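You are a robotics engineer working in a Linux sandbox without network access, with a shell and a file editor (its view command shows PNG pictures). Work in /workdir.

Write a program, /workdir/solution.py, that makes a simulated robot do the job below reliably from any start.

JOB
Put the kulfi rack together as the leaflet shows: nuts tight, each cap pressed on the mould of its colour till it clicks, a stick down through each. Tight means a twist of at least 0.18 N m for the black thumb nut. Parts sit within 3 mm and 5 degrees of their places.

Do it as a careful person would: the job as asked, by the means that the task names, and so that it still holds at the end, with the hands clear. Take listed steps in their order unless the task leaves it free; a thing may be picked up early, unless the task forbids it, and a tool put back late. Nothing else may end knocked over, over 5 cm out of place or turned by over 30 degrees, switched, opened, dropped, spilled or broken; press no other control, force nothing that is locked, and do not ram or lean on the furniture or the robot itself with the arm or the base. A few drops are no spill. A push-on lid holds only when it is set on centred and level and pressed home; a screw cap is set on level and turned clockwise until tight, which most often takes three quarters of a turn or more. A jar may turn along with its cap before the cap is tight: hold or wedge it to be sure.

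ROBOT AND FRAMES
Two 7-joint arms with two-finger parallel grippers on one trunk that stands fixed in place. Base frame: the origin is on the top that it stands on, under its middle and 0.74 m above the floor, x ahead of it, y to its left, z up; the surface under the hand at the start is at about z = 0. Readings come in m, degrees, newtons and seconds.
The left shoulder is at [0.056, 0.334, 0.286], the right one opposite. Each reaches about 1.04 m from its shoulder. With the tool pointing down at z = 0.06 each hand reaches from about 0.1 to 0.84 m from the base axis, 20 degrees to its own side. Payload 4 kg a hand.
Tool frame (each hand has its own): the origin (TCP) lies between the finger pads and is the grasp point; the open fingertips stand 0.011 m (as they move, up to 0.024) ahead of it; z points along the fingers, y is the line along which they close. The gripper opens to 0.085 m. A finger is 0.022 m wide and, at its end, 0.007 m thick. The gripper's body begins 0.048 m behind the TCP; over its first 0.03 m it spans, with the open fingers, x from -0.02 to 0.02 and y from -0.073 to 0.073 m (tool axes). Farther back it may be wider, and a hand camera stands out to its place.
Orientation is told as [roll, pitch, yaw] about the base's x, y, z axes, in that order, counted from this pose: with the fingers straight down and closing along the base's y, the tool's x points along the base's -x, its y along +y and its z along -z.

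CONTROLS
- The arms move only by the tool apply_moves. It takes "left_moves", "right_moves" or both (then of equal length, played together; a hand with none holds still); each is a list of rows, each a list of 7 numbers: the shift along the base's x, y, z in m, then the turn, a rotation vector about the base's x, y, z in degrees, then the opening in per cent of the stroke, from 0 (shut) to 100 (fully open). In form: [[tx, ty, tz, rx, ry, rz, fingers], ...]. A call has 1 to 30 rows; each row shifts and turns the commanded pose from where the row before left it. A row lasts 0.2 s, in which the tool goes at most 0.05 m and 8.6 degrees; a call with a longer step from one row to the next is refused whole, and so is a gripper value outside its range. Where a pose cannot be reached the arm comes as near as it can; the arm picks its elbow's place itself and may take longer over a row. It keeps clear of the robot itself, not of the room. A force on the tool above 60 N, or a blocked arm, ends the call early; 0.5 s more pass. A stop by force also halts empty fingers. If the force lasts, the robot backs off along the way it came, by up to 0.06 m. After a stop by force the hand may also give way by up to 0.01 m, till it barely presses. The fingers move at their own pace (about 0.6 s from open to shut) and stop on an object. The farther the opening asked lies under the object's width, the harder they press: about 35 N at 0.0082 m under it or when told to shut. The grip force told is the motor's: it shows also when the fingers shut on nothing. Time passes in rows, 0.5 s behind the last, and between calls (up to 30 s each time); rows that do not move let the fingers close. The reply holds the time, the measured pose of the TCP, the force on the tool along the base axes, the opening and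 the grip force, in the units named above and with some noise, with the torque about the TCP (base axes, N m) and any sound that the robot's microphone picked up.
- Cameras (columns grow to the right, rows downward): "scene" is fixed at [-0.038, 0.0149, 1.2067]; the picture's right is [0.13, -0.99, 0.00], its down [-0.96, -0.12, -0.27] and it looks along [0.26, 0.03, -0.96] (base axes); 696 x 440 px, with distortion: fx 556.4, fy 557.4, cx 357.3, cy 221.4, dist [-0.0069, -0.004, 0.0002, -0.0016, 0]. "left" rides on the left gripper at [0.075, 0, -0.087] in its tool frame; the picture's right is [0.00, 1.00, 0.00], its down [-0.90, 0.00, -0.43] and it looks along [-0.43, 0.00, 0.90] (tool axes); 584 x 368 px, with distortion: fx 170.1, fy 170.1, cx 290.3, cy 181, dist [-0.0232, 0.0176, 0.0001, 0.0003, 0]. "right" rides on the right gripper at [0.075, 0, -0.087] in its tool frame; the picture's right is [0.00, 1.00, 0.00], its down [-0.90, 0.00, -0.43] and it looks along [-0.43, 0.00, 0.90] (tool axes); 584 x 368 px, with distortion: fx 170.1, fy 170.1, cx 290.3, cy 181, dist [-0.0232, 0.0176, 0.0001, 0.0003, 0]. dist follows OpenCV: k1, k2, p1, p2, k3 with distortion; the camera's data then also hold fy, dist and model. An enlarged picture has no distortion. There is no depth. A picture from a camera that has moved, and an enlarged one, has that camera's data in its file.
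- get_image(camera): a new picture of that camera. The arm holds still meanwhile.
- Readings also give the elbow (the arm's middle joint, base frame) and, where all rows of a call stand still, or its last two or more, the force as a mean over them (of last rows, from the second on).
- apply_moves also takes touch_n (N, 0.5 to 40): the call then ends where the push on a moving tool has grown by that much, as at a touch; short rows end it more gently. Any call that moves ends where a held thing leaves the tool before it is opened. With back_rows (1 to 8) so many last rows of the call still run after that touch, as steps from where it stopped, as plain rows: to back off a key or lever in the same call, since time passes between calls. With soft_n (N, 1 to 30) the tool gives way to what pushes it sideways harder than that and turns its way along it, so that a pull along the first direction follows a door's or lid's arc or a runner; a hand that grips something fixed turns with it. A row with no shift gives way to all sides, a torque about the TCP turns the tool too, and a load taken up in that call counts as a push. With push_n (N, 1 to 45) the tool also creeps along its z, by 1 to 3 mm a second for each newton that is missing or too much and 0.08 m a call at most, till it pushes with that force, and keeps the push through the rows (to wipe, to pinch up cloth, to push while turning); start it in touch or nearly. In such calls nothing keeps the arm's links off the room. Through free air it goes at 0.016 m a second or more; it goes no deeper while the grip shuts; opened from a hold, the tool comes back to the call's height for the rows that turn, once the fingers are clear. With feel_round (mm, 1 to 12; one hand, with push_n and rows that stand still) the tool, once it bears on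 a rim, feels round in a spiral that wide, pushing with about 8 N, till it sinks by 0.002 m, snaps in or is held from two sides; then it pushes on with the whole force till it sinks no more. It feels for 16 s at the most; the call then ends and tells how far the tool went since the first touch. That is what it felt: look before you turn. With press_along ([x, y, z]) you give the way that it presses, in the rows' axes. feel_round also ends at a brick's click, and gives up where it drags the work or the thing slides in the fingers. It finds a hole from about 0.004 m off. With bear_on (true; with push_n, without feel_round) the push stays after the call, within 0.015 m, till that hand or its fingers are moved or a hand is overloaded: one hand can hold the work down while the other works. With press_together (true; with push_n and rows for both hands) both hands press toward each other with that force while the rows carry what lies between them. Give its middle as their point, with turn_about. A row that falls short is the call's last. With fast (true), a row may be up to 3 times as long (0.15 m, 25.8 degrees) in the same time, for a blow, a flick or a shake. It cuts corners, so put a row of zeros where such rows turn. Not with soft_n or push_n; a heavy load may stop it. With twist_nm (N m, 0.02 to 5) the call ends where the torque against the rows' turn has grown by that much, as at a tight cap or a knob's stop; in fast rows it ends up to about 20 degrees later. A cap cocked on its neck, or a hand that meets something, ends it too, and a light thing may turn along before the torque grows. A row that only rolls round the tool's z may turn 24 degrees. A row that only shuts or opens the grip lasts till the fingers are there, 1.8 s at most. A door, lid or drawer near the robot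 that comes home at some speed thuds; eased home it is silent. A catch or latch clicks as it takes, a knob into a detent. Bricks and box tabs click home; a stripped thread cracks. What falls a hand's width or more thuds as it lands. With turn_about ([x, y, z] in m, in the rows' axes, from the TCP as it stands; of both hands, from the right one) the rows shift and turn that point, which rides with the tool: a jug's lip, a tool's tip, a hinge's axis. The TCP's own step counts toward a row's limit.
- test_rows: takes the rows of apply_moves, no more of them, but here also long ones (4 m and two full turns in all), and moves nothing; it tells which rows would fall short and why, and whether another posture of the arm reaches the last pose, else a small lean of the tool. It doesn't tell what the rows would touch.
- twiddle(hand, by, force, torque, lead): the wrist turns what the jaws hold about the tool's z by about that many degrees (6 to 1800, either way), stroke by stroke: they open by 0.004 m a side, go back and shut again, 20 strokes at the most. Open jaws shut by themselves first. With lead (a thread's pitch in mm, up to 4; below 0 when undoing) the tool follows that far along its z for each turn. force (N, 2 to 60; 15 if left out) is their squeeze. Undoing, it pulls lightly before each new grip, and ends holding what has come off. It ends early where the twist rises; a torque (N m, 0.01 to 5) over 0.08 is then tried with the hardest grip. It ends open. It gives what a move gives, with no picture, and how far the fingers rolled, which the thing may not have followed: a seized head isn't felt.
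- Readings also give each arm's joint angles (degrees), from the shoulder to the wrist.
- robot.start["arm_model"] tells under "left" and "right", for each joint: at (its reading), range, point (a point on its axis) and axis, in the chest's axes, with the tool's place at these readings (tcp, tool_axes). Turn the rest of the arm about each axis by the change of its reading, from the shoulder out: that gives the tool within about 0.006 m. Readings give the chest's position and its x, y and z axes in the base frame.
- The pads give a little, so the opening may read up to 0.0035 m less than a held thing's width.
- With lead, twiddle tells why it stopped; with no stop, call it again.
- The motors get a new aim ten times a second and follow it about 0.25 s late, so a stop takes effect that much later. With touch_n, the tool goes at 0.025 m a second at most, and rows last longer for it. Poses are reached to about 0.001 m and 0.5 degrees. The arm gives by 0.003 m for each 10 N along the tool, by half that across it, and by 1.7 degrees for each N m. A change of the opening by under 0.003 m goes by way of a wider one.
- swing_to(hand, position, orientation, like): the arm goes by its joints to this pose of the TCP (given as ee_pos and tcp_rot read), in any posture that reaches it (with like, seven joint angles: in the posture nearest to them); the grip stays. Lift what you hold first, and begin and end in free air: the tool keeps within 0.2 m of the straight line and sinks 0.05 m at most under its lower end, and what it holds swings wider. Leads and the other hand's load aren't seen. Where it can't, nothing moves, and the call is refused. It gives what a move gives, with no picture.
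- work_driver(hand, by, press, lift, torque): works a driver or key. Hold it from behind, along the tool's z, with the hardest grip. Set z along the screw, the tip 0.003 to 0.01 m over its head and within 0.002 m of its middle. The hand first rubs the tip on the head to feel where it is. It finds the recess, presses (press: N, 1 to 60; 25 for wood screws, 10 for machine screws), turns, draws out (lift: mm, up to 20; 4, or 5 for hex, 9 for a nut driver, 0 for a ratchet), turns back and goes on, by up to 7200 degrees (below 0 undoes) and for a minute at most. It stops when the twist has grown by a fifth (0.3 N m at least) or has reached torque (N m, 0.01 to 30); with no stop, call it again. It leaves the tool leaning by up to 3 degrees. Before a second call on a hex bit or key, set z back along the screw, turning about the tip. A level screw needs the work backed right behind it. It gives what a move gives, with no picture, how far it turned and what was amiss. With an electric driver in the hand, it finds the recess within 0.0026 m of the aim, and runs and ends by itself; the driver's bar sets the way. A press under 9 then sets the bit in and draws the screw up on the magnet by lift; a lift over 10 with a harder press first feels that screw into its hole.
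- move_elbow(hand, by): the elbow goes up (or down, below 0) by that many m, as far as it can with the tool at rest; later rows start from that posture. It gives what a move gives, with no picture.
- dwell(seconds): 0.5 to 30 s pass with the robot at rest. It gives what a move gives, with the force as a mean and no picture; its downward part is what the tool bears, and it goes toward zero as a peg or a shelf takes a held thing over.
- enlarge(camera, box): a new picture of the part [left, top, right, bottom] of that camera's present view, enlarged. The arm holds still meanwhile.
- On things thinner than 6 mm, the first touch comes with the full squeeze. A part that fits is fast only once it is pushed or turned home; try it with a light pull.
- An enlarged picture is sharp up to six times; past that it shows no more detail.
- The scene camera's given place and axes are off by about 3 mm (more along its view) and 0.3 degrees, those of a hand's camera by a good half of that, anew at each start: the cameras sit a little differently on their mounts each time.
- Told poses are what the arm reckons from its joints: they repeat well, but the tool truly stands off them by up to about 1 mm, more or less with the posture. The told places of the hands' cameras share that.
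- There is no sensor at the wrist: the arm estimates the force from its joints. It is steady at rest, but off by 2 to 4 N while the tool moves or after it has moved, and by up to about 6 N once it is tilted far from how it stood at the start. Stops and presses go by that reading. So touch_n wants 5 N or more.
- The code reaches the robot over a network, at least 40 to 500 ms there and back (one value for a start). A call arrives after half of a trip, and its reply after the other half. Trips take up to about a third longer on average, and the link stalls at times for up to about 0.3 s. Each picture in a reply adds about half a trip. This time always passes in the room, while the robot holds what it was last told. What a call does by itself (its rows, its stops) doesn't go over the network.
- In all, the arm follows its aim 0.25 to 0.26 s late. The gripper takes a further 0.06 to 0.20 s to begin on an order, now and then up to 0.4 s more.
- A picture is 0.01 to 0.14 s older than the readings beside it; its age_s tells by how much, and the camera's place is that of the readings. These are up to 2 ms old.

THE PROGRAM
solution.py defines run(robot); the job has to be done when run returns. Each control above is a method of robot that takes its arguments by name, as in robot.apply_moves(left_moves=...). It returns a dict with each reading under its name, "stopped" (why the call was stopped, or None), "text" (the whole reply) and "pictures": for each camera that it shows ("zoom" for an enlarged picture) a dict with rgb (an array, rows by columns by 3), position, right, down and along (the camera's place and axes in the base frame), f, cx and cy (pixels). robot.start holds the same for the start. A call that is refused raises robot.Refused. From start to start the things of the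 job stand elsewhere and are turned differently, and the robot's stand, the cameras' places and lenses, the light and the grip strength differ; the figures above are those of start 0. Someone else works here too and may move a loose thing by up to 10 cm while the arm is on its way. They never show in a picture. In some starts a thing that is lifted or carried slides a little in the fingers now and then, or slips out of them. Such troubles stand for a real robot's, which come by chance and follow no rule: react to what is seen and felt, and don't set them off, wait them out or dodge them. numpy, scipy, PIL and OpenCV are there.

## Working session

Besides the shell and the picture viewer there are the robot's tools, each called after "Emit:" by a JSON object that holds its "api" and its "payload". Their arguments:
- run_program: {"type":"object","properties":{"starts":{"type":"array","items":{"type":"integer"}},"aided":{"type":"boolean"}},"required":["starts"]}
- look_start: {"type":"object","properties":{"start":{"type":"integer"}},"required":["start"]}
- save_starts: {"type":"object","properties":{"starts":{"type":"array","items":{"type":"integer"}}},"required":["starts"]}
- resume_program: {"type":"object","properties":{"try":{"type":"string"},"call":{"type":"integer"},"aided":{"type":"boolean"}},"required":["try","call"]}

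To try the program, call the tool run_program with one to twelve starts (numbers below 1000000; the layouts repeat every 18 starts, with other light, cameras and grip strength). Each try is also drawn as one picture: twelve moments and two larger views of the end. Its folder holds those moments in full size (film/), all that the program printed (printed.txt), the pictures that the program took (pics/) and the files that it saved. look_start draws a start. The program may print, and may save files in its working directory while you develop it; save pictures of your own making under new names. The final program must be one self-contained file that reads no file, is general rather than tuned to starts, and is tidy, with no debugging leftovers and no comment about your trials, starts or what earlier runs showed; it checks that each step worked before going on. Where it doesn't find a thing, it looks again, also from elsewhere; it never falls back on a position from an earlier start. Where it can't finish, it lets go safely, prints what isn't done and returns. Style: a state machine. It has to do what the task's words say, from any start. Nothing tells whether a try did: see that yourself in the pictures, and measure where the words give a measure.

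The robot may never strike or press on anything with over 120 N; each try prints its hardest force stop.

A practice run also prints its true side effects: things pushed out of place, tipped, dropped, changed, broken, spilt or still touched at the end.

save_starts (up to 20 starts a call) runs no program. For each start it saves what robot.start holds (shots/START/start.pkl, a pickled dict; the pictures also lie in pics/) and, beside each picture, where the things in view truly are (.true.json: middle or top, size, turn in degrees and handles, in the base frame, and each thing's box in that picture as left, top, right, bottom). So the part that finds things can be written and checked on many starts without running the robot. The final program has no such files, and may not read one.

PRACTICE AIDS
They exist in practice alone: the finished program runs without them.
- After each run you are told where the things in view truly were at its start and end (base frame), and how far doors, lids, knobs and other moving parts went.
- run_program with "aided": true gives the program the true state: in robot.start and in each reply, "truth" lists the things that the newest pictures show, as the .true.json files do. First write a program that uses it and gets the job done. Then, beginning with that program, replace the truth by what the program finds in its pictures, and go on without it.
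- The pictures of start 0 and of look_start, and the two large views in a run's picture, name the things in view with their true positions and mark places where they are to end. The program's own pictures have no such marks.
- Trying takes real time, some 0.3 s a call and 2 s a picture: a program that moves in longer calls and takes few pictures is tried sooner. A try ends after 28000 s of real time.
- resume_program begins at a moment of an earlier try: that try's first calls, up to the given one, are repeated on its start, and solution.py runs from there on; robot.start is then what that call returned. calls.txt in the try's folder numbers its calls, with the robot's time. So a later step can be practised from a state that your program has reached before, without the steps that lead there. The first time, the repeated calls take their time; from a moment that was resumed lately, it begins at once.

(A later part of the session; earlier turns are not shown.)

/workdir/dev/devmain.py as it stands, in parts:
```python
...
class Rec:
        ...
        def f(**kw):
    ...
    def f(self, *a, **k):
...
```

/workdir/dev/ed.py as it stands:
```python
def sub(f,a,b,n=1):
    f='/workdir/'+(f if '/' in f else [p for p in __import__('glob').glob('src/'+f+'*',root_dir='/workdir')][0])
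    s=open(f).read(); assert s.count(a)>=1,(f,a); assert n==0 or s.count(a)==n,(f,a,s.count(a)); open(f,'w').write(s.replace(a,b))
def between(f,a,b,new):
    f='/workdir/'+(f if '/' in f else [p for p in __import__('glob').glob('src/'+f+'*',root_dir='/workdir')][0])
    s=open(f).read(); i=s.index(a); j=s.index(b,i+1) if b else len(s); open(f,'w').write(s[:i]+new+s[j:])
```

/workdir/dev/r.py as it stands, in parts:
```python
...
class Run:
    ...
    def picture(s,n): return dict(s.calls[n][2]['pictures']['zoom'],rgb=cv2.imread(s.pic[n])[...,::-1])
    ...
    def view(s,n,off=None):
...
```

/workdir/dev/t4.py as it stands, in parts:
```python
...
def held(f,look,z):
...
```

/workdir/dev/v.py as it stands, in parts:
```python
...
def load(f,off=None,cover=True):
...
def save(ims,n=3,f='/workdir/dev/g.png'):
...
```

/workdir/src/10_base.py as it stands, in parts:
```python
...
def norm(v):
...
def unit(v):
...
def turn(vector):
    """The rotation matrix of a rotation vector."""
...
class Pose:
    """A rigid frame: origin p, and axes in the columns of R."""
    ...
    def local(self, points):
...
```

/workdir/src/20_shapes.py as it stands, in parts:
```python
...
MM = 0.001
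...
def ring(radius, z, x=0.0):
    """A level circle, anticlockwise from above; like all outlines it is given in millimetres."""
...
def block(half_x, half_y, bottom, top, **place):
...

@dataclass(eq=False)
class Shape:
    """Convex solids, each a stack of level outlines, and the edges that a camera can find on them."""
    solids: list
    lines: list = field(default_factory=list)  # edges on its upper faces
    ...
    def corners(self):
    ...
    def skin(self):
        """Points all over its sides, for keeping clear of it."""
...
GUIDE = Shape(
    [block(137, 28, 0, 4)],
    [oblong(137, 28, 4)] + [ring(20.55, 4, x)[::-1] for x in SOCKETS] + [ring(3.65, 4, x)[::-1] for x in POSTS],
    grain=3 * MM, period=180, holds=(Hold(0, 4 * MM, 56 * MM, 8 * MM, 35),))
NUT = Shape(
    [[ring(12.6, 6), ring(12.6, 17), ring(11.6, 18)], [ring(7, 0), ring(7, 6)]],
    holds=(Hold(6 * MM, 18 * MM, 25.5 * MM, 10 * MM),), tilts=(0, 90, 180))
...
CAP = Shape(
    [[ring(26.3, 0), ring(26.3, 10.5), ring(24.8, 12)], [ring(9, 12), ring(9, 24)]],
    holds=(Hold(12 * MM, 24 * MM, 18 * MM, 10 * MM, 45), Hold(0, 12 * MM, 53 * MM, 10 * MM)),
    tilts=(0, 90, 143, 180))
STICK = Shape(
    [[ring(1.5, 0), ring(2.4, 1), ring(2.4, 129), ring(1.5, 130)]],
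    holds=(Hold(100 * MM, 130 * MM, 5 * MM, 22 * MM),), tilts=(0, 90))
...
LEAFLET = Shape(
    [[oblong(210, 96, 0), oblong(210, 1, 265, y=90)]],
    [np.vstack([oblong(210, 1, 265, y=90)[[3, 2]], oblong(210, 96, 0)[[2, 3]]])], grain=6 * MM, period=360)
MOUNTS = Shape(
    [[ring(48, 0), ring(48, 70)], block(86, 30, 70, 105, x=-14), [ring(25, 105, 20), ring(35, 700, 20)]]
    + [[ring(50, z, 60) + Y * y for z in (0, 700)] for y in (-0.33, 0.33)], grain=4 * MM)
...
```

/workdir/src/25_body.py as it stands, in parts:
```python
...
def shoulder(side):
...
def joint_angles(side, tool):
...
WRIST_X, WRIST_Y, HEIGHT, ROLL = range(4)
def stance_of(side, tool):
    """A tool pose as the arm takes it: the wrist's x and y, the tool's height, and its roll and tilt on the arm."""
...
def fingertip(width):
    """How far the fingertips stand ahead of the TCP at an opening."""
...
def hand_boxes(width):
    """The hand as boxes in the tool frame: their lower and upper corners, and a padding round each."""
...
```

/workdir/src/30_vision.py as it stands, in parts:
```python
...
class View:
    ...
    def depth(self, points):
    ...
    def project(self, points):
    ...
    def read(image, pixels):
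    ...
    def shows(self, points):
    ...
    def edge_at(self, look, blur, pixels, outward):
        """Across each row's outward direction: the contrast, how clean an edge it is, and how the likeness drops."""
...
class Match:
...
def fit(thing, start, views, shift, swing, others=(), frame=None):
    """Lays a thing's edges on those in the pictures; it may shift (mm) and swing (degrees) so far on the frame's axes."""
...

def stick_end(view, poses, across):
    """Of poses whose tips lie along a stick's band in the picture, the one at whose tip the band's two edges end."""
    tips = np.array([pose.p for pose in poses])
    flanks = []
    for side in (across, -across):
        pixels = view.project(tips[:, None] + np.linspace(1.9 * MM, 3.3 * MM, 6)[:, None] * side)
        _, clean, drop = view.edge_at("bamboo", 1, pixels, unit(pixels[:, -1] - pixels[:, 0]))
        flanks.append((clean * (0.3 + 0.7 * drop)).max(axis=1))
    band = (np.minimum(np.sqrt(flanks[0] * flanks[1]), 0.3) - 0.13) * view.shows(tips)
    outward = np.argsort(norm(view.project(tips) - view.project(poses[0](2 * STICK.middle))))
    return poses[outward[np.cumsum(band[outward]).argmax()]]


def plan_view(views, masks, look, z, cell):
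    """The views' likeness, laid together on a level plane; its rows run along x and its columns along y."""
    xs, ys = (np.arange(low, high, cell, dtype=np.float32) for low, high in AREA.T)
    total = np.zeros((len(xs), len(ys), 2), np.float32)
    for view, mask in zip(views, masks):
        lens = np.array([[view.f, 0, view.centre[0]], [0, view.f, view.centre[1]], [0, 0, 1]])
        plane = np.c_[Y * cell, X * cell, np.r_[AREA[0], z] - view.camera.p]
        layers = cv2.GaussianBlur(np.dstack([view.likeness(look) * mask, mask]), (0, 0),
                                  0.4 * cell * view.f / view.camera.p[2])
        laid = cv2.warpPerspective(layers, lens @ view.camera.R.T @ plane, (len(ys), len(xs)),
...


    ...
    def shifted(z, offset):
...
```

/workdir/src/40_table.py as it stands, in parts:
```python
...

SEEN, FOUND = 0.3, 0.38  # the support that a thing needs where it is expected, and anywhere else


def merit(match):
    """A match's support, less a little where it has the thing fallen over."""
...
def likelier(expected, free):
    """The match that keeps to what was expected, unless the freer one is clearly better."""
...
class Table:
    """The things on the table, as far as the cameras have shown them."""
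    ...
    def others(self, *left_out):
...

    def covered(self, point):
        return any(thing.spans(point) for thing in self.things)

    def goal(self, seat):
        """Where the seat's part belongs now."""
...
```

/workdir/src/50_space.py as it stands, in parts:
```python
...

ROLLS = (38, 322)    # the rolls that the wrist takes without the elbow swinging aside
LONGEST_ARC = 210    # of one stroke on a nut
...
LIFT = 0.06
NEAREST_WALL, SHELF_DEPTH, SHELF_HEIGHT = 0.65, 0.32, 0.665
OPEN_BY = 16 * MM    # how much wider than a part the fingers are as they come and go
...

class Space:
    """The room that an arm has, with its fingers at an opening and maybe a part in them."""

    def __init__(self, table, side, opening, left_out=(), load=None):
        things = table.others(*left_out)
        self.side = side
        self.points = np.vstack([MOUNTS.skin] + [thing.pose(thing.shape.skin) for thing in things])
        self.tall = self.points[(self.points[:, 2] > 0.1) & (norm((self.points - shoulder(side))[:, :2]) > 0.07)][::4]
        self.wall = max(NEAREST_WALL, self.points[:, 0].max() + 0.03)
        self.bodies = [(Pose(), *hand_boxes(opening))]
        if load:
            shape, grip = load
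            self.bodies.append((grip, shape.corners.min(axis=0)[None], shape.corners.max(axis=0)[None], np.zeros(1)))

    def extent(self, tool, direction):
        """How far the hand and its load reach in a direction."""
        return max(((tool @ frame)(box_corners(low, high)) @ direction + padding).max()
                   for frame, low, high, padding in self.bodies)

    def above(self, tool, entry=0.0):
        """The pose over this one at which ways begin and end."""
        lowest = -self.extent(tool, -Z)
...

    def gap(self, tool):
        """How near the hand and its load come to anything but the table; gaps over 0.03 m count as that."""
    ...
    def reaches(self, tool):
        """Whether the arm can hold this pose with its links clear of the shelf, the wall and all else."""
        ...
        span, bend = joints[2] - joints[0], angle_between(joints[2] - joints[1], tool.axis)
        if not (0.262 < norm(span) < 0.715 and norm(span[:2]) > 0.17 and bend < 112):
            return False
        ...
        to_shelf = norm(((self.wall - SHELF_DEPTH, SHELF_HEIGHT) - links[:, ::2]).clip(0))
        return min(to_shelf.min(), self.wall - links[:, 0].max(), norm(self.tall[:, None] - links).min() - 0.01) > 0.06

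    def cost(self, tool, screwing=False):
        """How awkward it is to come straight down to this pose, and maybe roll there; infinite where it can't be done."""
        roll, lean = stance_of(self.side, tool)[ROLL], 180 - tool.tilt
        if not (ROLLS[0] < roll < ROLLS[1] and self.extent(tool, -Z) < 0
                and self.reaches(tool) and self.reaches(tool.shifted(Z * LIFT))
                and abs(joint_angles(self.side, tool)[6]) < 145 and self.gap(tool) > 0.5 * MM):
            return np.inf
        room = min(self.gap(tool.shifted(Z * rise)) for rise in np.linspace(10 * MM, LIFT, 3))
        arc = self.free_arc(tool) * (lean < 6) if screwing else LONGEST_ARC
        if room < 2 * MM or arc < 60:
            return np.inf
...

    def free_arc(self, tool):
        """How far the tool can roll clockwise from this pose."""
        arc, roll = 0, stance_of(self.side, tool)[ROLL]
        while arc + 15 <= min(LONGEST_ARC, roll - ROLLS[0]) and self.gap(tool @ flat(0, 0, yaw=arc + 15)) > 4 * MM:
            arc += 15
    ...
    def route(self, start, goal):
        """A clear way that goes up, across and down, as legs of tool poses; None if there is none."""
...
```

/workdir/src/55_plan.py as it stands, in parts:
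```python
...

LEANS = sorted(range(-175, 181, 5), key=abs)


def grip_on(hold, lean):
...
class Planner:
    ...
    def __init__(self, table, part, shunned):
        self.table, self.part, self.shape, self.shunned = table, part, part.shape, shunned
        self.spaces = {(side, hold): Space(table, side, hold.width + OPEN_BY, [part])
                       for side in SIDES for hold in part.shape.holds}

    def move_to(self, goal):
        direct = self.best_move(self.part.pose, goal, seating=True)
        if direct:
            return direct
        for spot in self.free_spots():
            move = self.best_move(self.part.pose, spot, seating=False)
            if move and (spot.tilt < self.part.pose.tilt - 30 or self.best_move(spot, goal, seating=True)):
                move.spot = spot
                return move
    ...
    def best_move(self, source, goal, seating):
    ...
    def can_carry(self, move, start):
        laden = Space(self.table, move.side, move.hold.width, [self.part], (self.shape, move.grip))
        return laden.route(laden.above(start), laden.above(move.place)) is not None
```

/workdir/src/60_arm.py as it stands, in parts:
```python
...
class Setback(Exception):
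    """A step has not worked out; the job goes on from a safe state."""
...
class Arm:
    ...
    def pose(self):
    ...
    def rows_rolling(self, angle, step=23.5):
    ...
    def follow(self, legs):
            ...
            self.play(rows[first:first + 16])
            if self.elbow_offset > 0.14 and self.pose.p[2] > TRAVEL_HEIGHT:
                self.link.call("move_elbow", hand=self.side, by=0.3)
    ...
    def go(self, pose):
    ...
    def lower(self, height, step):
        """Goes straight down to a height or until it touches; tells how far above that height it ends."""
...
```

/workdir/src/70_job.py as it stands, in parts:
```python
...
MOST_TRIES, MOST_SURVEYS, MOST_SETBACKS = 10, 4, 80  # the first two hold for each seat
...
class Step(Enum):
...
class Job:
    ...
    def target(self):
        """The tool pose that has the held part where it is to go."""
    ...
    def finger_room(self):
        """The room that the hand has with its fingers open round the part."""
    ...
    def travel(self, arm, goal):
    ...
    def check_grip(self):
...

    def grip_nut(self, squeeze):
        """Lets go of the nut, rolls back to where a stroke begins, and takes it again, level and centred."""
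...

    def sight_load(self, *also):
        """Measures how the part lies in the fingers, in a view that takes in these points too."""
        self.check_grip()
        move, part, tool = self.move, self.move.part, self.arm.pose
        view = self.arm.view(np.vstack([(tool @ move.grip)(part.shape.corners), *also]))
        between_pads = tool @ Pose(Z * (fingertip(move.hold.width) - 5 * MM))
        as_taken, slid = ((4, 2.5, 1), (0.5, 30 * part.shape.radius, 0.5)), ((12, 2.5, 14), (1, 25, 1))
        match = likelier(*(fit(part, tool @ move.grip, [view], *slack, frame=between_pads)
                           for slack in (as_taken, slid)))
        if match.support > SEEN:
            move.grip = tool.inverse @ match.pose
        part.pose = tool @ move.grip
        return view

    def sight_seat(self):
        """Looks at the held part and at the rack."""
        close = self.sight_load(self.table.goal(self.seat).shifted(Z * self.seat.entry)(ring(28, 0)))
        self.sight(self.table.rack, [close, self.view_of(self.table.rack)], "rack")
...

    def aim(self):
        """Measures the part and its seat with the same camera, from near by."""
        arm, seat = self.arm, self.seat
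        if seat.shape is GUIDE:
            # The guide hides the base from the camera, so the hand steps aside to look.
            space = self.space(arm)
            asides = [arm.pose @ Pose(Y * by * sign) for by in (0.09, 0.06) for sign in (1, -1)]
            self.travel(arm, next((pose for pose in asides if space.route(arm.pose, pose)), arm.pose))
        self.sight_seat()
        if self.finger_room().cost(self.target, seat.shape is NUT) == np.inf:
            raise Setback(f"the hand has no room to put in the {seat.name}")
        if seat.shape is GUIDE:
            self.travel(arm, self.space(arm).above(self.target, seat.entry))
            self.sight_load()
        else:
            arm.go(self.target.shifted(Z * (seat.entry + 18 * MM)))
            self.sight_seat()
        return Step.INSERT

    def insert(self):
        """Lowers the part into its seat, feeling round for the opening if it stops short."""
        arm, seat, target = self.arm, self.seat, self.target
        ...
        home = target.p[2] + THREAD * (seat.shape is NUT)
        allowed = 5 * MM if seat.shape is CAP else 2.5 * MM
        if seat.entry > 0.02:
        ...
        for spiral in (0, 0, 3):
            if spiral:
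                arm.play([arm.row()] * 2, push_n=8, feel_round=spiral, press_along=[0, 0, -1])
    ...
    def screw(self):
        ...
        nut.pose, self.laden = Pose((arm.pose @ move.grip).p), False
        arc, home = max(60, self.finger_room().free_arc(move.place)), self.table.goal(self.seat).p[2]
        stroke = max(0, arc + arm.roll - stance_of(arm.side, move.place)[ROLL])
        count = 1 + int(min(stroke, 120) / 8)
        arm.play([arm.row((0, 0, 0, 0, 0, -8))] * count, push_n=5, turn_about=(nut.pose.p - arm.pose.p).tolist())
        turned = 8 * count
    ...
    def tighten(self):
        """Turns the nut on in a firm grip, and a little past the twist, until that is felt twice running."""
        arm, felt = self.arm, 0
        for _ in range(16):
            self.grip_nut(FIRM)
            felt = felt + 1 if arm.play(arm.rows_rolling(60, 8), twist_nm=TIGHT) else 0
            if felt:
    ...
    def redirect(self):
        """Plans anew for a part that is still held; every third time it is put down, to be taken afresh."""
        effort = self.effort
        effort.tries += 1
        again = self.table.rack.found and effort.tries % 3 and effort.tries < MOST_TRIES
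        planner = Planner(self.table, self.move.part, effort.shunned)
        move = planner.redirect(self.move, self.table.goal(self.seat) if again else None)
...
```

```bash
cd /workdir && export OMP_NUM_THREADS=1; cat > dev/t7.py <<'E'
exec(open('dev/v.py').read())
out=pickle.load(open('runs/025_start4/probe.pkl','rb')); sp=Space(Table(),'left',.04); last=None
for tag,start,way,R,k,why in out:
    km=next((j for j in range(29) if sp.gap(Pose(start+way*.005*j,R))<=.0005),None); kr=next((j for j in range(29) if not sp.reaches(Pose(start+way*.005*j,R))),None)
    top={'arm':220,'pole':100,'foot':200,'guide':250}[tag[0]]; f=lambda k:'-' if k is None else top-5*k
    if tag[:3]!=last: print('\n',*tag[:3],end=': '); last=tag[:3]
    print(f"{tag[3]}:{f(k)}{(why or ' ').split(' ')[-1][:1]}/{f(km)}/{f(kr)}",end=' ')
print(set(o[5] for o in out))
E
python dev/t7.py
```

```text
 arm 43 0.085: 0:135a/135/145 15:140a/145/145 30:150b/155/145 45:150b/155/145 60:145b/150/145 75:140a/145/145 90:135a/130/145 105:115a/115/145 120:120b/120/145 135:120b/120/145 150:120b/120/145 165:110b/110/145 180:100a/100/145 195:105a/105/145 210:110b/105/145 225:105a/105/145 240:110b/105/145 255:105a/100/145 
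 arm 43 0.16: 0:140a/135/140 15:145a/145/140 30:155a/155/140 45:160a/155/140 60:155a/150/140 75:145a/145/140 90:140a/130/140 105:125a/115/140 120:125a/120/140 135:125a/120/140 150:125a/120/140 165:115a/110/140 180:105a/100/140 195:115a/105/140 210:120a/105/140 225:115a/105/140 240:120a/105/140 255:115a/100/140 
 arm 0 0.085: 0:150b/150/120 15:150b/150/120 30:135a/140/120 45:130a/130/120 60:110a/110/120 75:120b/120/120 90:120b/115/120 105:120b/120/120 120:115b/115/120 135:95a/95/120 150:105b/100/120 165:110b/105/120 180:105b/105/120 195:110b/105/120 210:105b/105/120 225:100a/95/120 240:110b/110/120 255:120b/120/120 
 arm 0 0.16: 0:155a/150/220 15:150a/150/220 30:145a/140/220 45:135a/130/220 60:115a/110/220 75:120a/120/220 90:120a/115/220 105:120a/120/220 120:110b/115/220 135:105a/95/220 150:115a/100/220 165:115a/105/220 180:115a/105/220 195:115a/105/220 210:110a/105/220 225:100a/95/220 240:115a/110/220 255:120a/120/220 
 pole -0.12 0.04: 180:-/-/100 
 pole -0.12 0.22: 180:-/-/100 
 pole -0.18 0.04: 180:-/-/100 
 pole -0.18 0.22: 180:-/-/100 
 foot 0 0.035: 0:100b/145/120 90:90b/140/120 180:65b/100/120 
 foot 0 0.085: 0:90b/150/120 90:65b/120/120 180:-/100/120 
 foot 0 0.22: 0:-/150/120 90:-/115/120 180:-/100/120 
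 foot 0.07 0.035: 0:-/105/85 90:-/90/85 180:-/90/85 
 foot 0.07 0.085: 0:-/110/90 90:-/90/90 180:-/90/90 
 foot 0.07 0.22: 0:-/120/90 90:-/90/90 180:-/65/90 
 guide 0 0.035: 87:250s/155/250 -93:250s/155/250 
 guide 0 0.12: 87:250s/155/250 -93:250s/155/250 
 guide 10 0.035: 87:170b/165/175 -93:170b/165/175 
 guide 10 0.12: 87:170b/165/175 -93:170b/165/175 
 guide 15 0.035: 87:175b/170/170 -93:175b/170/170 
 guide 15 0.12: 87:175b/170/170 -93:175b/170/170 
 guide 20 0.035: 87:175b/170/160 -93:175b/170/160 
 guide 20 0.12: 87:175b/170/165 -93:175b/170/165 
 guide 25 0.035: 87:175b/170/155 -93:175b/170/155 
 guide 25 0.12: 87:175b/170/165 -93:175b/170/165 
 guide 30 0.035: 87:175b/175/150 -93:180b/175/150 
 guide 30 0.12: 87:175b/175/160 -93:180b/175/160 {None, "the arm would meet the robot's body", 'the arm would meet the other arm', 'joint 4 at its end (1 is at the shoulder)'}
```

```bash
cd /workdir && export OMP_NUM_THREADS=1; cat > dev/t5.py <<'E'
exec(open('dev/r.py').read())
C=[]
for d in ('023_start13','023_start10','023_start1'):
  r=Run(d)
  for n in r.pic:
    p=r.calls[n][2]['pictures']['zoom']; R=np.transpose([p[k] for k in('right','down','along')]); L=(np.array([[.02,0,z] for z in np.arange(0,.6,.02)])-p['position'])@R
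    u=L[:,:2]/L[:,2:]*p['f']+(p['cx'],p['cy']); ok=(L[:,2]>0)&(u>0).all(1)&(u<(584,372)).all(1)
    C.append((ok.sum(),d,n,r))
C.sort(key=lambda c:-c[0]); ims=[]; seen=[]
for k,d,n,r in C:
    v=r.view(n)
    if any(norm(v.camera.p-s)<.08 for s in seen): continue
    seen.append(v.camera.p); im=np.uint8(v.rgb*255).copy(); S=MOUNTS.skin[::3]; S=S[v.depth(S)>.02]
    for u in v.project(S): cv2.circle(im,tuple(map(int,u)),0,(255,0,0),-1)
    ims.append(im); print(k,d,n,v.camera.p)
    if len(ims)==4: break
save(ims,2)
E
python dev/t5.py
```

```text
16 023_start13 499 [0.4246 0.0594 0.1788]
8 023_start1 558 [ 0.2098 -0.0683  0.2811]
7 023_start1 288 [0.4596 0.182  0.205 ]
6 023_start10 17 [ 0.3022 -0.0623  0.3361]
```

View /workdir/dev/g.png

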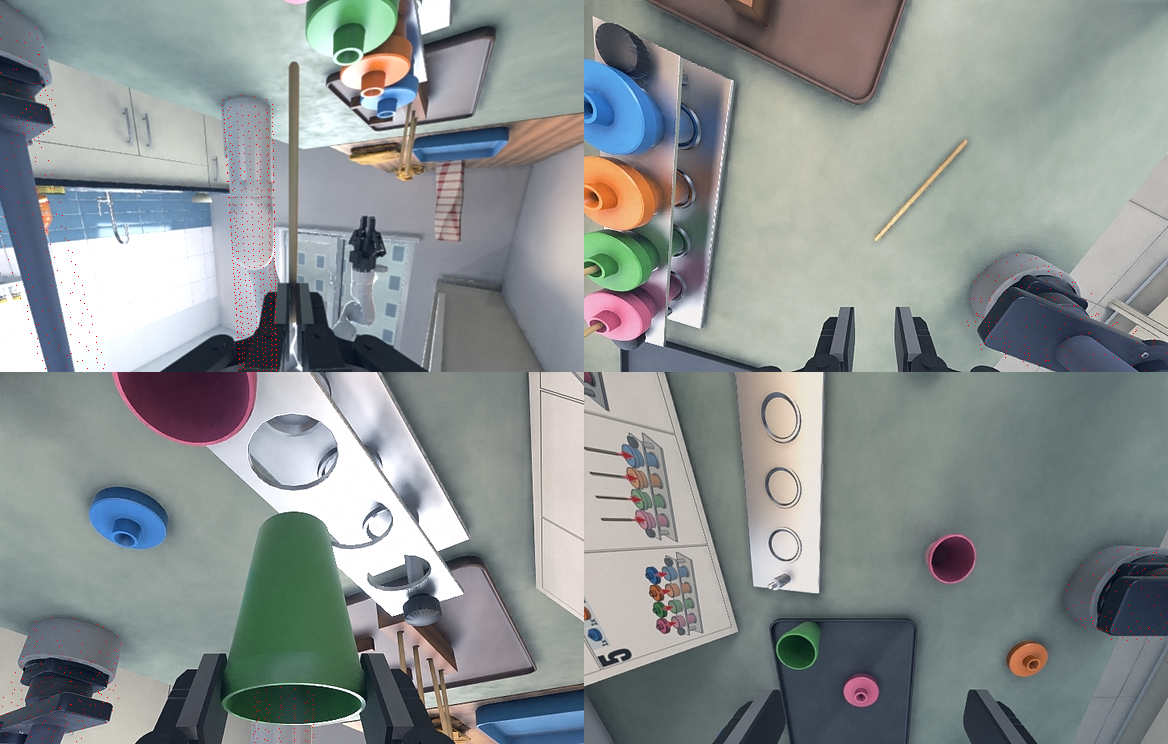

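```bash
cd /workdir && export OMP_NUM_THREADS=1; python - <<'E'
import sys; sys.path.insert(0,'dev')
from ed import *
between('20','MOUNTS = Shape(','''

@dataclass(eq=False)
class Thing''','''MOUNTS = Shape(  # the camera's mast with its foot, and the arms' columns with their shoulders
    [[ring(48, 0), ring(48, 70)], block(86, 30, 70, 105, x=-14), [ring(22, 105, 10), ring(60, 700, -40)]]
    + [[ring(r, z, 60) + Y * y for z in heights]
       for y in (-0.332, 0.332) for r, heights in ((50, (0, 700)), (58, (230, 340)))], grain=4 * MM)
''')
between('50','class Space:','    def extent','''class Space:
    """The room that an arm has, with its fingers at an opening and maybe a part in them.

    Plans keep a little spare from the arm's limits, so that they still hold once things are measured closely.
    """

    def __init__(self, table, side, opening, left_out=(), load=None, spare=0.0):
        things = table.others(*left_out)
        self.side, self.spare = side, spare
        self.points = np.vstack([MOUNTS.skin] + [thing.pose(thing.shape.skin) for thing in things])
        self.tall = self.points[(self.points[:, 2] > 0.1) & (norm((self.points - shoulder(side))[:, :2]) > 0.07)][::4]
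        self.wall = table.wall() - spare
        self.bodies = [(Pose(), *hand_boxes(opening))]
        if load:
            shape, grip = load
            self.bodies.append((grip, shape.corners.min(axis=0)[None], shape.corners.max(axis=0)[None], np.zeros(1)))

''')
sub('50','NEAREST_WALL, SHELF_DEPTH, SHELF_HEIGHT = 0.65, 0.32, 0.665','SHELF_DEPTH, SHELF_HEIGHT = 0.32, 0.665')
sub('50','ROLLS = (38, 322)','ROLLS = (34, 326)')
sub('50','0.262 < norm(span) < 0.715 and norm(span[:2]) > 0.17 and bend < 112','0.258 + self.spare < norm(span) < 0.72 - self.spare and norm(span[:2]) > 0.15 and bend < 112')
sub('50','''        return min(to_shelf.min(), self.wall - links[:, 0].max(), norm(self.tall[:, None] - links).min() - 0.01) > 0.06''','''        return min(to_shelf.min(), self.wall - links[:, 0].max(), norm(self.tall[:, None] - links).min()) > 0.056''')
sub('50','''        if not (ROLLS[0] < roll < ROLLS[1] and self.extent(tool, -Z) < 0
                and self.reaches(tool) and self.reaches(tool.shifted(Z * LIFT))
                and abs(joint_angles(self.side, tool)[6]) < 145 and self.gap(tool) > 0.5 * MM):
            return np.inf
''','''        if not (self.extent(tool, -Z) < 0 and self.reaches(tool) and self.reaches(tool.shifted(Z * LIFT))
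                and max(abs(roll - 180), abs(joint_angles(self.side, tool)[6])) < WIDEST_ROLL - self.spare / MM
                and self.gap(tool) > self.spare / 8):
            return np.inf
''')
sub('50','if room < 2 * MM or arc < 60:','if room <= self.spare / 2 or arc < SHORTEST_ARC:')
between('50','ROLLS = (34','TRAVEL_HEIGHT','''WIDEST_ROLL = 146    # either way from 180, at which the camera faces away from the shoulder
SHORTEST_ARC, LONGEST_ARC = 45, 210  # of one stroke on a nut
''')
sub('50','roll - ROLLS[0])','roll - 180 + WIDEST_ROLL)')
sub('50','arc + 15)) > 4 * MM','arc + 15)) > 6 * MM')
sub('40','''    def covered(self, point):''','''    def wall(self):
        """How far ahead the wall is at least: it stands behind the leaflet."""
        leaflet = self.groups[0][0]
        return max(NEAREST_WALL, leaflet.pose(LEAFLET.corners)[:, 0].max() + 0.02 if leaflet.pose else 0)

    def covered(self, point):''')
sub('40','''anywhere else

''','''anywhere else
NEAREST_WALL = 0.65

''')
sub('55','Space(table, side, hold.width + OPEN_BY, [part])','Space(table, side, hold.width + OPEN_BY, [part], spare=SPARE)')
sub('55','[self.part], (self.shape, move.grip))','[self.part], (self.shape, move.grip), SPARE)')
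sub('55','''key=abs)
''','''key=abs)
SPARE = 4 * MM
''')
sub('55','''    def move_to(self, goal):
        direct = self.best_move(self.part.pose, goal, seating=True)
        if direct:
            return direct
''','''    def move_to(self, goal):
        direct = self.best_move(self.part.pose, goal, seating=True)
        if not direct and self.shape is STICK and self.part.pose.tilt > 60:
            self.part.pose = self.part.pose @ Pose(2 * STICK.middle, turn(Y * 180))  # its ends are alike
            direct = self.best_move(self.part.pose, goal, seating=True)
        if direct:
            return direct
''')
# job: sticks
between('70','    def sight_load(self, *also):','    def sight_seat','''    def sight_load(self, *also):
        """Measures how the part lies in the fingers, in a view that takes in these points too."""
        self.check_grip()
        move, part, tool = self.move, self.move.part, self.arm.pose
        pivot, start = tool @ Pose(Z * (fingertip(move.hold.width) - 5 * MM)), tool @ move.grip
        view = self.arm.view(np.vstack([start(part.shape.corners), start(ring(28, 0)), *also]))
        match = fit(part, start, [view], (4, 2.5, 1), (0.5, 30 * part.shape.radius, 0.5), frame=pivot)
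        if part.shape is not STICK:
            match = likelier(match, fit(part, start, [view], (12, 2.5, 14), (1, 25, 1), frame=pivot))
        elif abs(self.table.rack.pose.local(start.p)[1]) > 0.05:
            match.pose = swung_stick(view, match.pose, pivot)
        if match.support > SEEN:
            move.grip = tool.inverse @ match.pose
        part.pose = tool @ move.grip
        return view

''')
between('30','def stick_end(','def plan_view','''def swung_stick(view, pose, pivot):
    """A held stick's pose, swung about the pivot's y until its tip is where its two edges end in the picture."""
    angles = np.arange(-16, 16.1, 0.25)
    poses = [pivot @ Pose(R=turn(Y * angle)) @ pivot.inverse @ pose for angle in angles]
    tips, flanks = np.array([pose.p for pose in poses]), []
    for side in (pivot.R @ Y, pivot.R @ -Y):
        pixels = view.project(tips[:, None] + np.linspace(1.9 * MM, 3.3 * MM, 6)[:, None] * side)
        _, clean, drop = view.edge_at("bamboo", 1, pixels, unit(pixels[:, -1] - pixels[:, 0]))
        flanks.append((clean * (0.3 + 0.7 * drop)).max(axis=1))
    band = (np.minimum(np.sqrt(flanks[0] * flanks[1]), 0.3) - 0.13) * view.shows(tips)
    outward = np.argsort(norm(view.project(tips) - view.project(pivot.p)))
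    end = outward[np.cumsum(band[outward]).argmax()]
    return poses[end] if 2.5 < abs(angles[end]) < 16 and view.shows(tips)[end - 1:end + 2].all() else pose


''')
between('70','    def aim(self):','    def insert','''    def aim(self):
        """Measures the part and its seat with the same camera, from near by."""
        arm, seat = self.arm, self.seat
        if seat.shape in (GUIDE, STICK):
            # The guide hides the base, and a stick's tip shows badly over a cap, so the hand steps aside to look.
            space = self.space(arm)
            asides = [arm.pose.shifted(self.table.rack.pose.R @ Y * by) for by in (-0.09, 0.09, -0.06, 0.06)]
            self.travel(arm, next((pose for pose in asides if space.route(arm.pose, pose)), arm.pose))
        self.sight_seat()
        if self.finger_room().cost(self.target, seat.shape is NUT) == np.inf:
            raise Setback(f"the hand has no room to put in the {seat.name}")
        if seat.shape in (GUIDE, STICK):
            self.travel(arm, self.space(arm).above(self.target, seat.entry))
        if seat.shape is GUIDE:
            self.sight_load()
        else:
            arm.go(self.target.shifted(Z * (seat.entry + 18 * MM)))
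            self.sight_seat()
        return Step.INSERT

''')
between('70','        allowed = 5 * MM if seat.shape is CAP','            if spiral:','''        allowed = max(2.5 * MM, seat.entry / 5, 5 * MM * (seat.shape is CAP))
        if seat.entry > 0.02:
            arm.lower(home + 6 * MM, 4.5 * MM)
        for spiral in (0, 0) if seat.shape is STICK else (0, 0, 3):
''')
sub('70','''        """Plans anew for a part that is still held; every third time it is put down, to be taken afresh."""
        effort = self.effort
        effort.tries += 1
        again = self.table.rack.found and effort.tries % 3 and effort.tries < MOST_TRIES
''','''        """Plans anew for a part that is still held. One that can stand is put down now and then, to be taken afresh."""
        effort = self.effort
        effort.tries += 1
        again = self.table.rack.found and effort.tries < MOST_TRIES and (effort.tries % 3 or self.seat.shape is STICK)
''')
sub('70','''        arc, home = max(60, self.finger_room().free_arc(move.place)), self.table.goal(self.seat).p[2]
        stroke = max(0, arc + arm.roll - stance_of(arm.side, move.place)[ROLL])
        count = 1 + int(min(stroke, 120) / 8)
''','''        arc, home = self.stroke_arc(), self.table.goal(self.seat).p[2]
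        count = int(np.clip(arc + arm.roll - stance_of(arm.side, move.place)[ROLL], 8, 120) / 8)
''')
sub('70','''    def grip_nut(self''','''    def stroke_arc(self):
        return max(SHORTEST_ARC, self.finger_room().free_arc(self.move.place))

    def grip_nut(self''')
sub('70','''        arm, felt = self.arm, 0
''','''        arm, arc, felt = self.arm, min(60, self.stroke_arc()), 0
''')
sub('70','arm.rows_rolling(60, 8)','arm.rows_rolling(arc, 8)')
E
grep -h "review LEAFLET" runs/02[3]*/log.txt runs/018*/log.txt; python - <<'E'
import pickle,numpy as np
P=np.array([pickle.load(open(f'/workdir/shots/{k}/start.pkl','rb'))['pictures']['scene']['position'] for k in range(36)]); print(P.min(0),P.max(0))
E
(python dev/p1.py 4 6 0 5 > /tmp/a &  python dev/p1.py 11 15 16 17 > /tmp/b; wait; cat /tmp/a /tmp/b)
```

```text
    review LEAFLET bright [583.7   4.2  -0.2] yaw -97.3 tilt 0.0 s 0.73
    review LEAFLET bright [ 593.8 -144.1   -0.2] yaw -87.6 tilt 0.0 s 0.70
    review LEAFLET bright [ 613.5 -138.5    0.1] yaw -83.3 tilt 0.0 s 0.72
    review LEAFLET bright [537.7 -89.3   0.1] yaw -84.9 tilt 0.0 s 0.70
    review LEAFLET bright [530.1 203.9  -0.6] yaw -93.9 tilt 0.0 s 0.65
    review LEAFLET bright [ 585.9 -188.4    0.1] yaw -93.3 tilt 0.0 s 0.65
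    review LEAFLET bright [ 605.9 -125.4   -0.1] yaw -94.0 tilt 0.0 s 0.70
    review LEAFLET bright [ 599.8 -224.7   -0.3] yaw -89.9 tilt 0.0 s 0.68
[-0.4958 -1.1295  0.9027] [0.0529 1.3959 1.5343]
4 36s G:r20/8 N:r0/1a210 N:r0/1>l0/9a45 M:r0/0 M:l0/1 M:l0/0 M:l10/4 C:r10/4 C:r0/0 C:l15/4 C:l0/1 S:r0/0 S:r0/0 S:r5/2 S:r10/4
6 41s G:NONE[ 0.173 -0.391]->[ 0.276 -0.076] N:r5/8>r0/3a210 N:r0/3a210 M:r20/5 M:l0/0 M:r0/2 M:l0/1 C:l5/1 C:l0/0 C:r0/0 C:r0/1 S:l0/2 S:r5/2 S:r5/2 S:r5/2
0 29s G:l5/6 N:l0/3a210 N:r0/1a210 M:l0/0 M:r0/2 M:l0/0 M:l15/4 C:l15/4 C:r0/0 C:r0/0 C:r10/4 S:r0/0 S:r0/0 S:r0/0 S:r0/0
5 59s G:l10/8 N:l0/2a210 N:r35/9>l0/1a210 M:NONE[0.496 0.239]->[0.4   0.079] M:r0/1 M:r0/0 M:l15/4 C:l0/0 C:r5/4 C:l0/0 C:r0/0 S:r0/1 S:r0/0 S:r0/0 S:r0/0
11 81s G:l25/13 N:r5/7>r0/2a210 N:NONE[ 0.032 -0.402]->[ 0.2775 -0.2608] M:l0/0 M:l0/0 M:r10/3 M:l0/1 C:r0/0 C:l30/7 C:r0/1 C:r0/1 S:r5/2 S:r5/2 S:r5/1 S:r0/1
15 52s G:l15/10 N:r15/4>l0/1a210 N:l25/8>r0/1a210 M:r0/1 M:l0/1 M:l5/1 M:l0/1 C:r15/5 C:l5/2 C:l30/8 C:r0/0 S:r0/0 S:r0/0 S:r0/0 S:r0/0
16 25s G:r10/6 N:l20/6>r0/1a210 N:r0/1>l0/2a210 M:l0/1 M:r0/2 M:l15/4 M:l0/1 C:l5/1 C:l0/0 C:r0/0 C:l5/2 S:r0/0 S:r0/0 S:r0/0 S:r0/0
17 18s G:r10/6 N:r0/5a210 N:r0/1a210 M:l0/0 M:r0/2 M:r0/1 M:l0/2 C:r15/4 C:r0/0 C:r0/1 C:r0/1 S:r0/0 S:r0/0 S:r0/0 S:r0/0
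```

```bash
cd /workdir && wc -l src/*.py && cat dev/build.sh && cat src/10_base.py src/20_shapes.py
```

```text
  101 src/10_base.py
  173 src/20_shapes.py
  102 src/25_body.py
  268 src/30_vision.py
  152 src/40_table.py
  127 src/50_space.py
  135 src/55_plan.py
  158 src/60_arm.py
  421 src/70_job.py
 1637 total
#!/bin/bash
# dev/build.sh            -> final program
# dev/build.sh dev [hook] -> with the logging wrapper and an optional hook file
cd /workdir
if [ -z "$1" ]; then cat src/*.py > solution.py; else shift; cat src/*.py dev/devmain.py "$@" > solution.py; fi
python -m py_compile solution.py && wc -l solution.py
"""Puts the kulfi rack together: guide, thumb nuts, moulds, caps and sticks, in the leaflet's order.

Lengths are in metres and angles in degrees. Every part's frame has its origin in the middle of its
foot and z along its axis; the rack's x runs along its row of moulds.
"""
from contextlib import suppress
from dataclasses import dataclass, field, replace
from enum import Enum, auto
from functools import cached_property, lru_cache
from itertools import product

import cv2
import numpy as np
from scipy.spatial import ConvexHull, KDTree
from scipy.spatial.transform import Rotation

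# ---------------------------------------------------------------------------------------------- frames

X, Y, Z = np.eye(3)


def norm(v):
    return np.linalg.norm(v, axis=-1)


def unit(v):
    return v / np.maximum(norm(v), 1e-12)[..., None]


def turn(vector):
    """The rotation matrix of a rotation vector."""
    return Rotation.from_rotvec(vector, degrees=True).as_matrix()


def turn_vector(matrix):
    return Rotation.from_matrix(matrix).as_rotvec(degrees=True)


def angle_between(a, b):
    return np.degrees(np.arctan2(norm(np.cross(a, b)), np.dot(a, b)))


def turn_onto(a, b):
    """The least rotation that takes direction a to direction b."""
    axis = np.cross(a, b)
    return turn((unit(axis) if norm(axis) > 1e-9 else X) * angle_between(a, b))


def heading(v):
    return np.degrees(np.arctan2(v[1], v[0]))


def wrap(angle, period=360):
    return (angle + period / 2) % period - period / 2


class Pose:
    """A rigid frame: origin p, and axes in the columns of R."""

    def __init__(self, p=(0, 0, 0), R=np.eye(3)):
        self.p, self.R = np.array(p, float), np.array(R, float)

    def __matmul__(self, other):
        return Pose(self.p + self.R @ other.p, self.R @ other.R)

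    def __call__(self, points):
        return np.asarray(points) @ self.R.T + self.p

    def local(self, points):
        return (np.asarray(points) - self.p) @ self.R

    def shifted(self, by):
        return Pose(self.p + by, self.R)

    def at_height(self, z):
        return Pose([self.p[0], self.p[1], z], self.R)

    @property
    def inverse(self):
        return Pose(-self.p @ self.R, self.R.T)

    @property
    def axis(self):
        return self.R[:, 2]

    @property
    def tilt(self):
        return angle_between(self.axis, Z)

    @property
    def yaw(self):
        return np.degrees(np.arctan2(-self.R[0, 1], self.R[1, 1]))


def flat(x, y, z=0.0, yaw=0.0):
    return Pose([x, y, z], turn(Z * yaw))


def hand_axes(yaw, lean=0.0):
    """Tool axes for fingers pointing down, leaning about their closing line; above 0 the camera is on top."""
    return turn(Z * yaw) @ turn(Y * (180 + lean))


# ---------------------------------------------------------------------------------------------- shapes

MM = 0.001
COLOURS = ("pink", "green", "orange", "blue")


def ring(radius, z, x=0.0):
    """A level circle, anticlockwise from above; like all outlines it is given in millimetres."""
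    a = np.linspace(0, 2 * np.pi, 48, endpoint=False)
    return np.c_[x + radius * np.cos(a), radius * np.sin(a), np.full(len(a), z)] * MM


def oblong(half_x, half_y, z, x=0.0, y=0.0, corner=0.0):
    arcs = ring(corner, z)[::4 if corner else 12]
    signs = np.repeat([(1, 1, 0), (-1, 1, 0), (-1, -1, 0), (1, -1, 0)], len(arcs) // 4, axis=0)
    return arcs + (signs * (half_x, half_y, 0) + (x, y, 0)) * MM


def block(half_x, half_y, bottom, top, **place):
    return [oblong(half_x, half_y, z, **place) for z in (bottom, top)]


def dashes(loop, spacing):
    """Evenly spread short pieces of a closed line, each as its two ends."""
    closed = np.vstack([loop, loop[:1]])
    run = np.r_[0, np.cumsum(norm(np.diff(closed, axis=0)))]
    count = max(8, int(run[-1] / spacing))
    at = (np.arange(count)[:, None] + (0.3, 0.7)) * run[-1] / count
    return np.stack([np.interp(at, run, closed[:, k]) for k in range(3)], axis=-1)


@dataclass(frozen=True)
class Hold:
    """A stretch of a part's axis that the fingers may close on."""
    low: float
    high: float
    width: float
    bite: float        # how far below its top the fingertips go
    lean: float = 180  # how far the hand may lean from the axis


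@dataclass(eq=False)
class Shape:
    """Convex solids, each a stack of level outlines, and the edges that a camera can find on them."""
    solids: list
    lines: list = field(default_factory=list)  # edges on its upper faces
    grain: float = 2 * MM                      # the size of the details that a search goes by
    period: int = 0                            # the turn about z after which it looks the same; 0 if round
    holds: tuple = ()
    tilts: tuple = (0,)                        # the tilts at which it can rest

    @cached_property
    def corners(self):
        return np.vstack([np.vstack(solid) for solid in self.solids])

    @cached_property
    def middle(self):
        return Z * self.corners[:, 2].max() / 2

    @cached_property
    def radius(self):
        return norm(self.corners - self.middle).max()

    @cached_property
    def faces(self):
        hulls = [ConvexHull(np.vstack([loop[::max(1, len(loop) // 16)] for loop in solid])) for solid in self.solids]
        return [np.unique(hull.equations.round(6), axis=0) for hull in hulls]

    @cached_property
    def marks(self):
        return np.vstack([np.zeros((0, 2, 3))] + [dashes(line, self.grain) for line in self.lines])

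    @cached_property
    def skin(self):
        """Points all over its sides, for keeping clear of it."""
        loops = list(self.lines)
        for solid in self.solids:
            for lower, upper in zip(solid, solid[1:]):
                loops += list(np.linspace(lower, upper, 2 + int(norm(upper - lower).max() / (4 * self.grain))))
        return np.vstack([dashes(loop, 2 * self.grain).mean(axis=1) for loop in loops])

    def resting(self, x, y, floor, yaw=0.0, tilt=0.0):
        """Its pose with its middle over x, y and its lowest point on the floor."""
        R = turn(Z * yaw) @ turn(Y * tilt)
        return Pose([x, y, 0] - R @ self.middle, R).at_height(floor - (self.corners @ R[2]).min())


POSTS = (-125, 125)
SOCKETS = (-87, -29, 29, 87)
TRAY_FLOOR = 4 * MM
STICK_HOLES = [Pose([x * MM, 12 * MM, TRAY_FLOOR]) for x in (-110, -70, -30, 10)]  # in the brown tray's block

BASE = Shape(
    [block(140, 42, 0, 8)]
    + [[ring(r, low, x), ring(r, high, x)] for x in POSTS for r, low, high in ((6, 8, 49), (3, 49, 62.5))],
    [oblong(138.6, 40.5, 8)] + [line for x in SOCKETS for line in (ring(15.1, 8, x), ring(17.4, 12, x)[::-1])]
    + [ring(r, z, x) for x in POSTS for r, z in ((6, 49), (2, 62.5))],
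    grain=3 * MM, period=180)
GUIDE = Shape(
    [block(137, 28, 0, 4)],
    [oblong(137, 28, 4)] + [ring(20.55, 4, x)[::-1] for x in SOCKETS] + [ring(3.65, 4, x)[::-1] for x in POSTS],
    grain=3 * MM, period=180, holds=(Hold(0, 4 * MM, 56 * MM, 8 * MM, 35),))
NUT = Shape(
    [[ring(12.6, 6), ring(12.6, 17), ring(11.6, 18)], [ring(7, 0), ring(7, 6)]],
    holds=(Hold(6 * MM, 18 * MM, 25.5 * MM, 10 * MM),), tilts=(0, 90, 180))
MOULD = Shape(
    [[ring(14.2, 0), ring(22.1, 60)], [ring(22.8, 60), ring(22.8, 69.5), ring(22.3, 70)]], [ring(20.8, 70)[::-1]],
    holds=(Hold(60 * MM, 70 * MM, 45.5 * MM, 16 * MM),), tilts=(0, 82, 180))
CAP = Shape(
    [[ring(26.3, 0), ring(26.3, 10.5), ring(24.8, 12)], [ring(9, 12), ring(9, 24)]],
    holds=(Hold(12 * MM, 24 * MM, 18 * MM, 10 * MM, 45), Hold(0, 12 * MM, 53 * MM, 10 * MM)),
    tilts=(0, 90, 143, 180))
STICK = Shape(
    [[ring(1.5, 0), ring(2.4, 1), ring(2.4, 129), ring(1.5, 130)]],
    holds=(Hold(100 * MM, 130 * MM, 5 * MM, 22 * MM),), tilts=(0, 90))
RACK = Shape(
    BASE.solids + [block(137, 28, 49, 53)], BASE.lines + [line + Z * 49 * MM for line in GUIDE.lines],
    grain=3 * MM, period=180)
BLACK_TRAY = Shape(
    [block(140, 95, 0, 3)], [oblong(125, 79, 12, corner=20)], grain=3 * MM, period=180)
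BROWN_TRAY = Shape(
    [block(145, 95, 0, 3), block(78, 14, 4, 34, x=-50, y=13)] + [block(4, 26, 4, 19, x=x, y=-64) for x in (-58, 58)],
    [oblong(130, 79, 12, corner=20), oblong(78, 14, 34, x=-50, y=13)[::-1]], grain=3 * MM, period=360)
LEAFLET = Shape(
    [[oblong(210, 96, 0), oblong(210, 1, 265, y=90)]],
    [np.vstack([oblong(210, 1, 265, y=90)[[3, 2]], oblong(210, 96, 0)[[2, 3]]])], grain=6 * MM, period=360)
MOUNTS = Shape(  # the camera's mast with its foot, and the arms' columns with their shoulders
    [[ring(48, 0), ring(48, 70)], block(86, 30, 70, 105, x=-14), [ring(22, 105, 10), ring(60, 700, -40)]]
    + [[ring(r, z, 60) + Y * y for z in heights]
       for y in (-0.332, 0.332) for r, heights in ((50, (0, 700)), (58, (230, 340)))], grain=4 * MM)


@dataclass(eq=False)
class Thing:
    shape: Shape
    look: str
    pose: Pose = None   # where it was last seen
    found: bool = False  # whether it is believed to be there still

    @property
    def middle(self):
        return self.pose(self.shape.middle)

    def spans(self, point):
        """Whether a point lies over it or under it."""
        return bool(self.pose and np.all(np.abs(self.pose.local(point)[:2]) < self.shape.corners.max(axis=0)[:2]))


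@dataclass(eq=False)
class Seat:
    """A part's place in the rack."""
    name: str
    shape: Shape
    look: str
    place: Pose
    entry: float        # how far above its place the part can first touch the rack
    part: Thing = None  # the part that has been found to sit here


def leaflet_seats():
    """The seats in the order of the leaflet's steps."""
    def at(x, z):
        return Pose([x * MM, 0, z * MM])

    guide = Seat("guide", GUIDE, "bright", at(0, 49), 14 * MM)
    nuts = [Seat(f"{end} nut", NUT, "black", at(x, 53), 10 * MM) for end, x in zip(("first", "second"), POSTS)]
    row = list(zip(COLOURS, SOCKETS))
    moulds = [Seat(f"{colour} mould", MOULD, colour, at(x, 8), 45 * MM) for colour, x in row]
    caps = [Seat(f"{colour} cap", CAP, colour, at(x, 70), 8 * MM) for colour, x in row]
    sticks = [Seat(f"stick for the {colour} cap", STICK, "bamboo", at(x, 12), 82 * MM) for colour, x in row]
    return [guide] + nuts + moulds + caps + sticks
```

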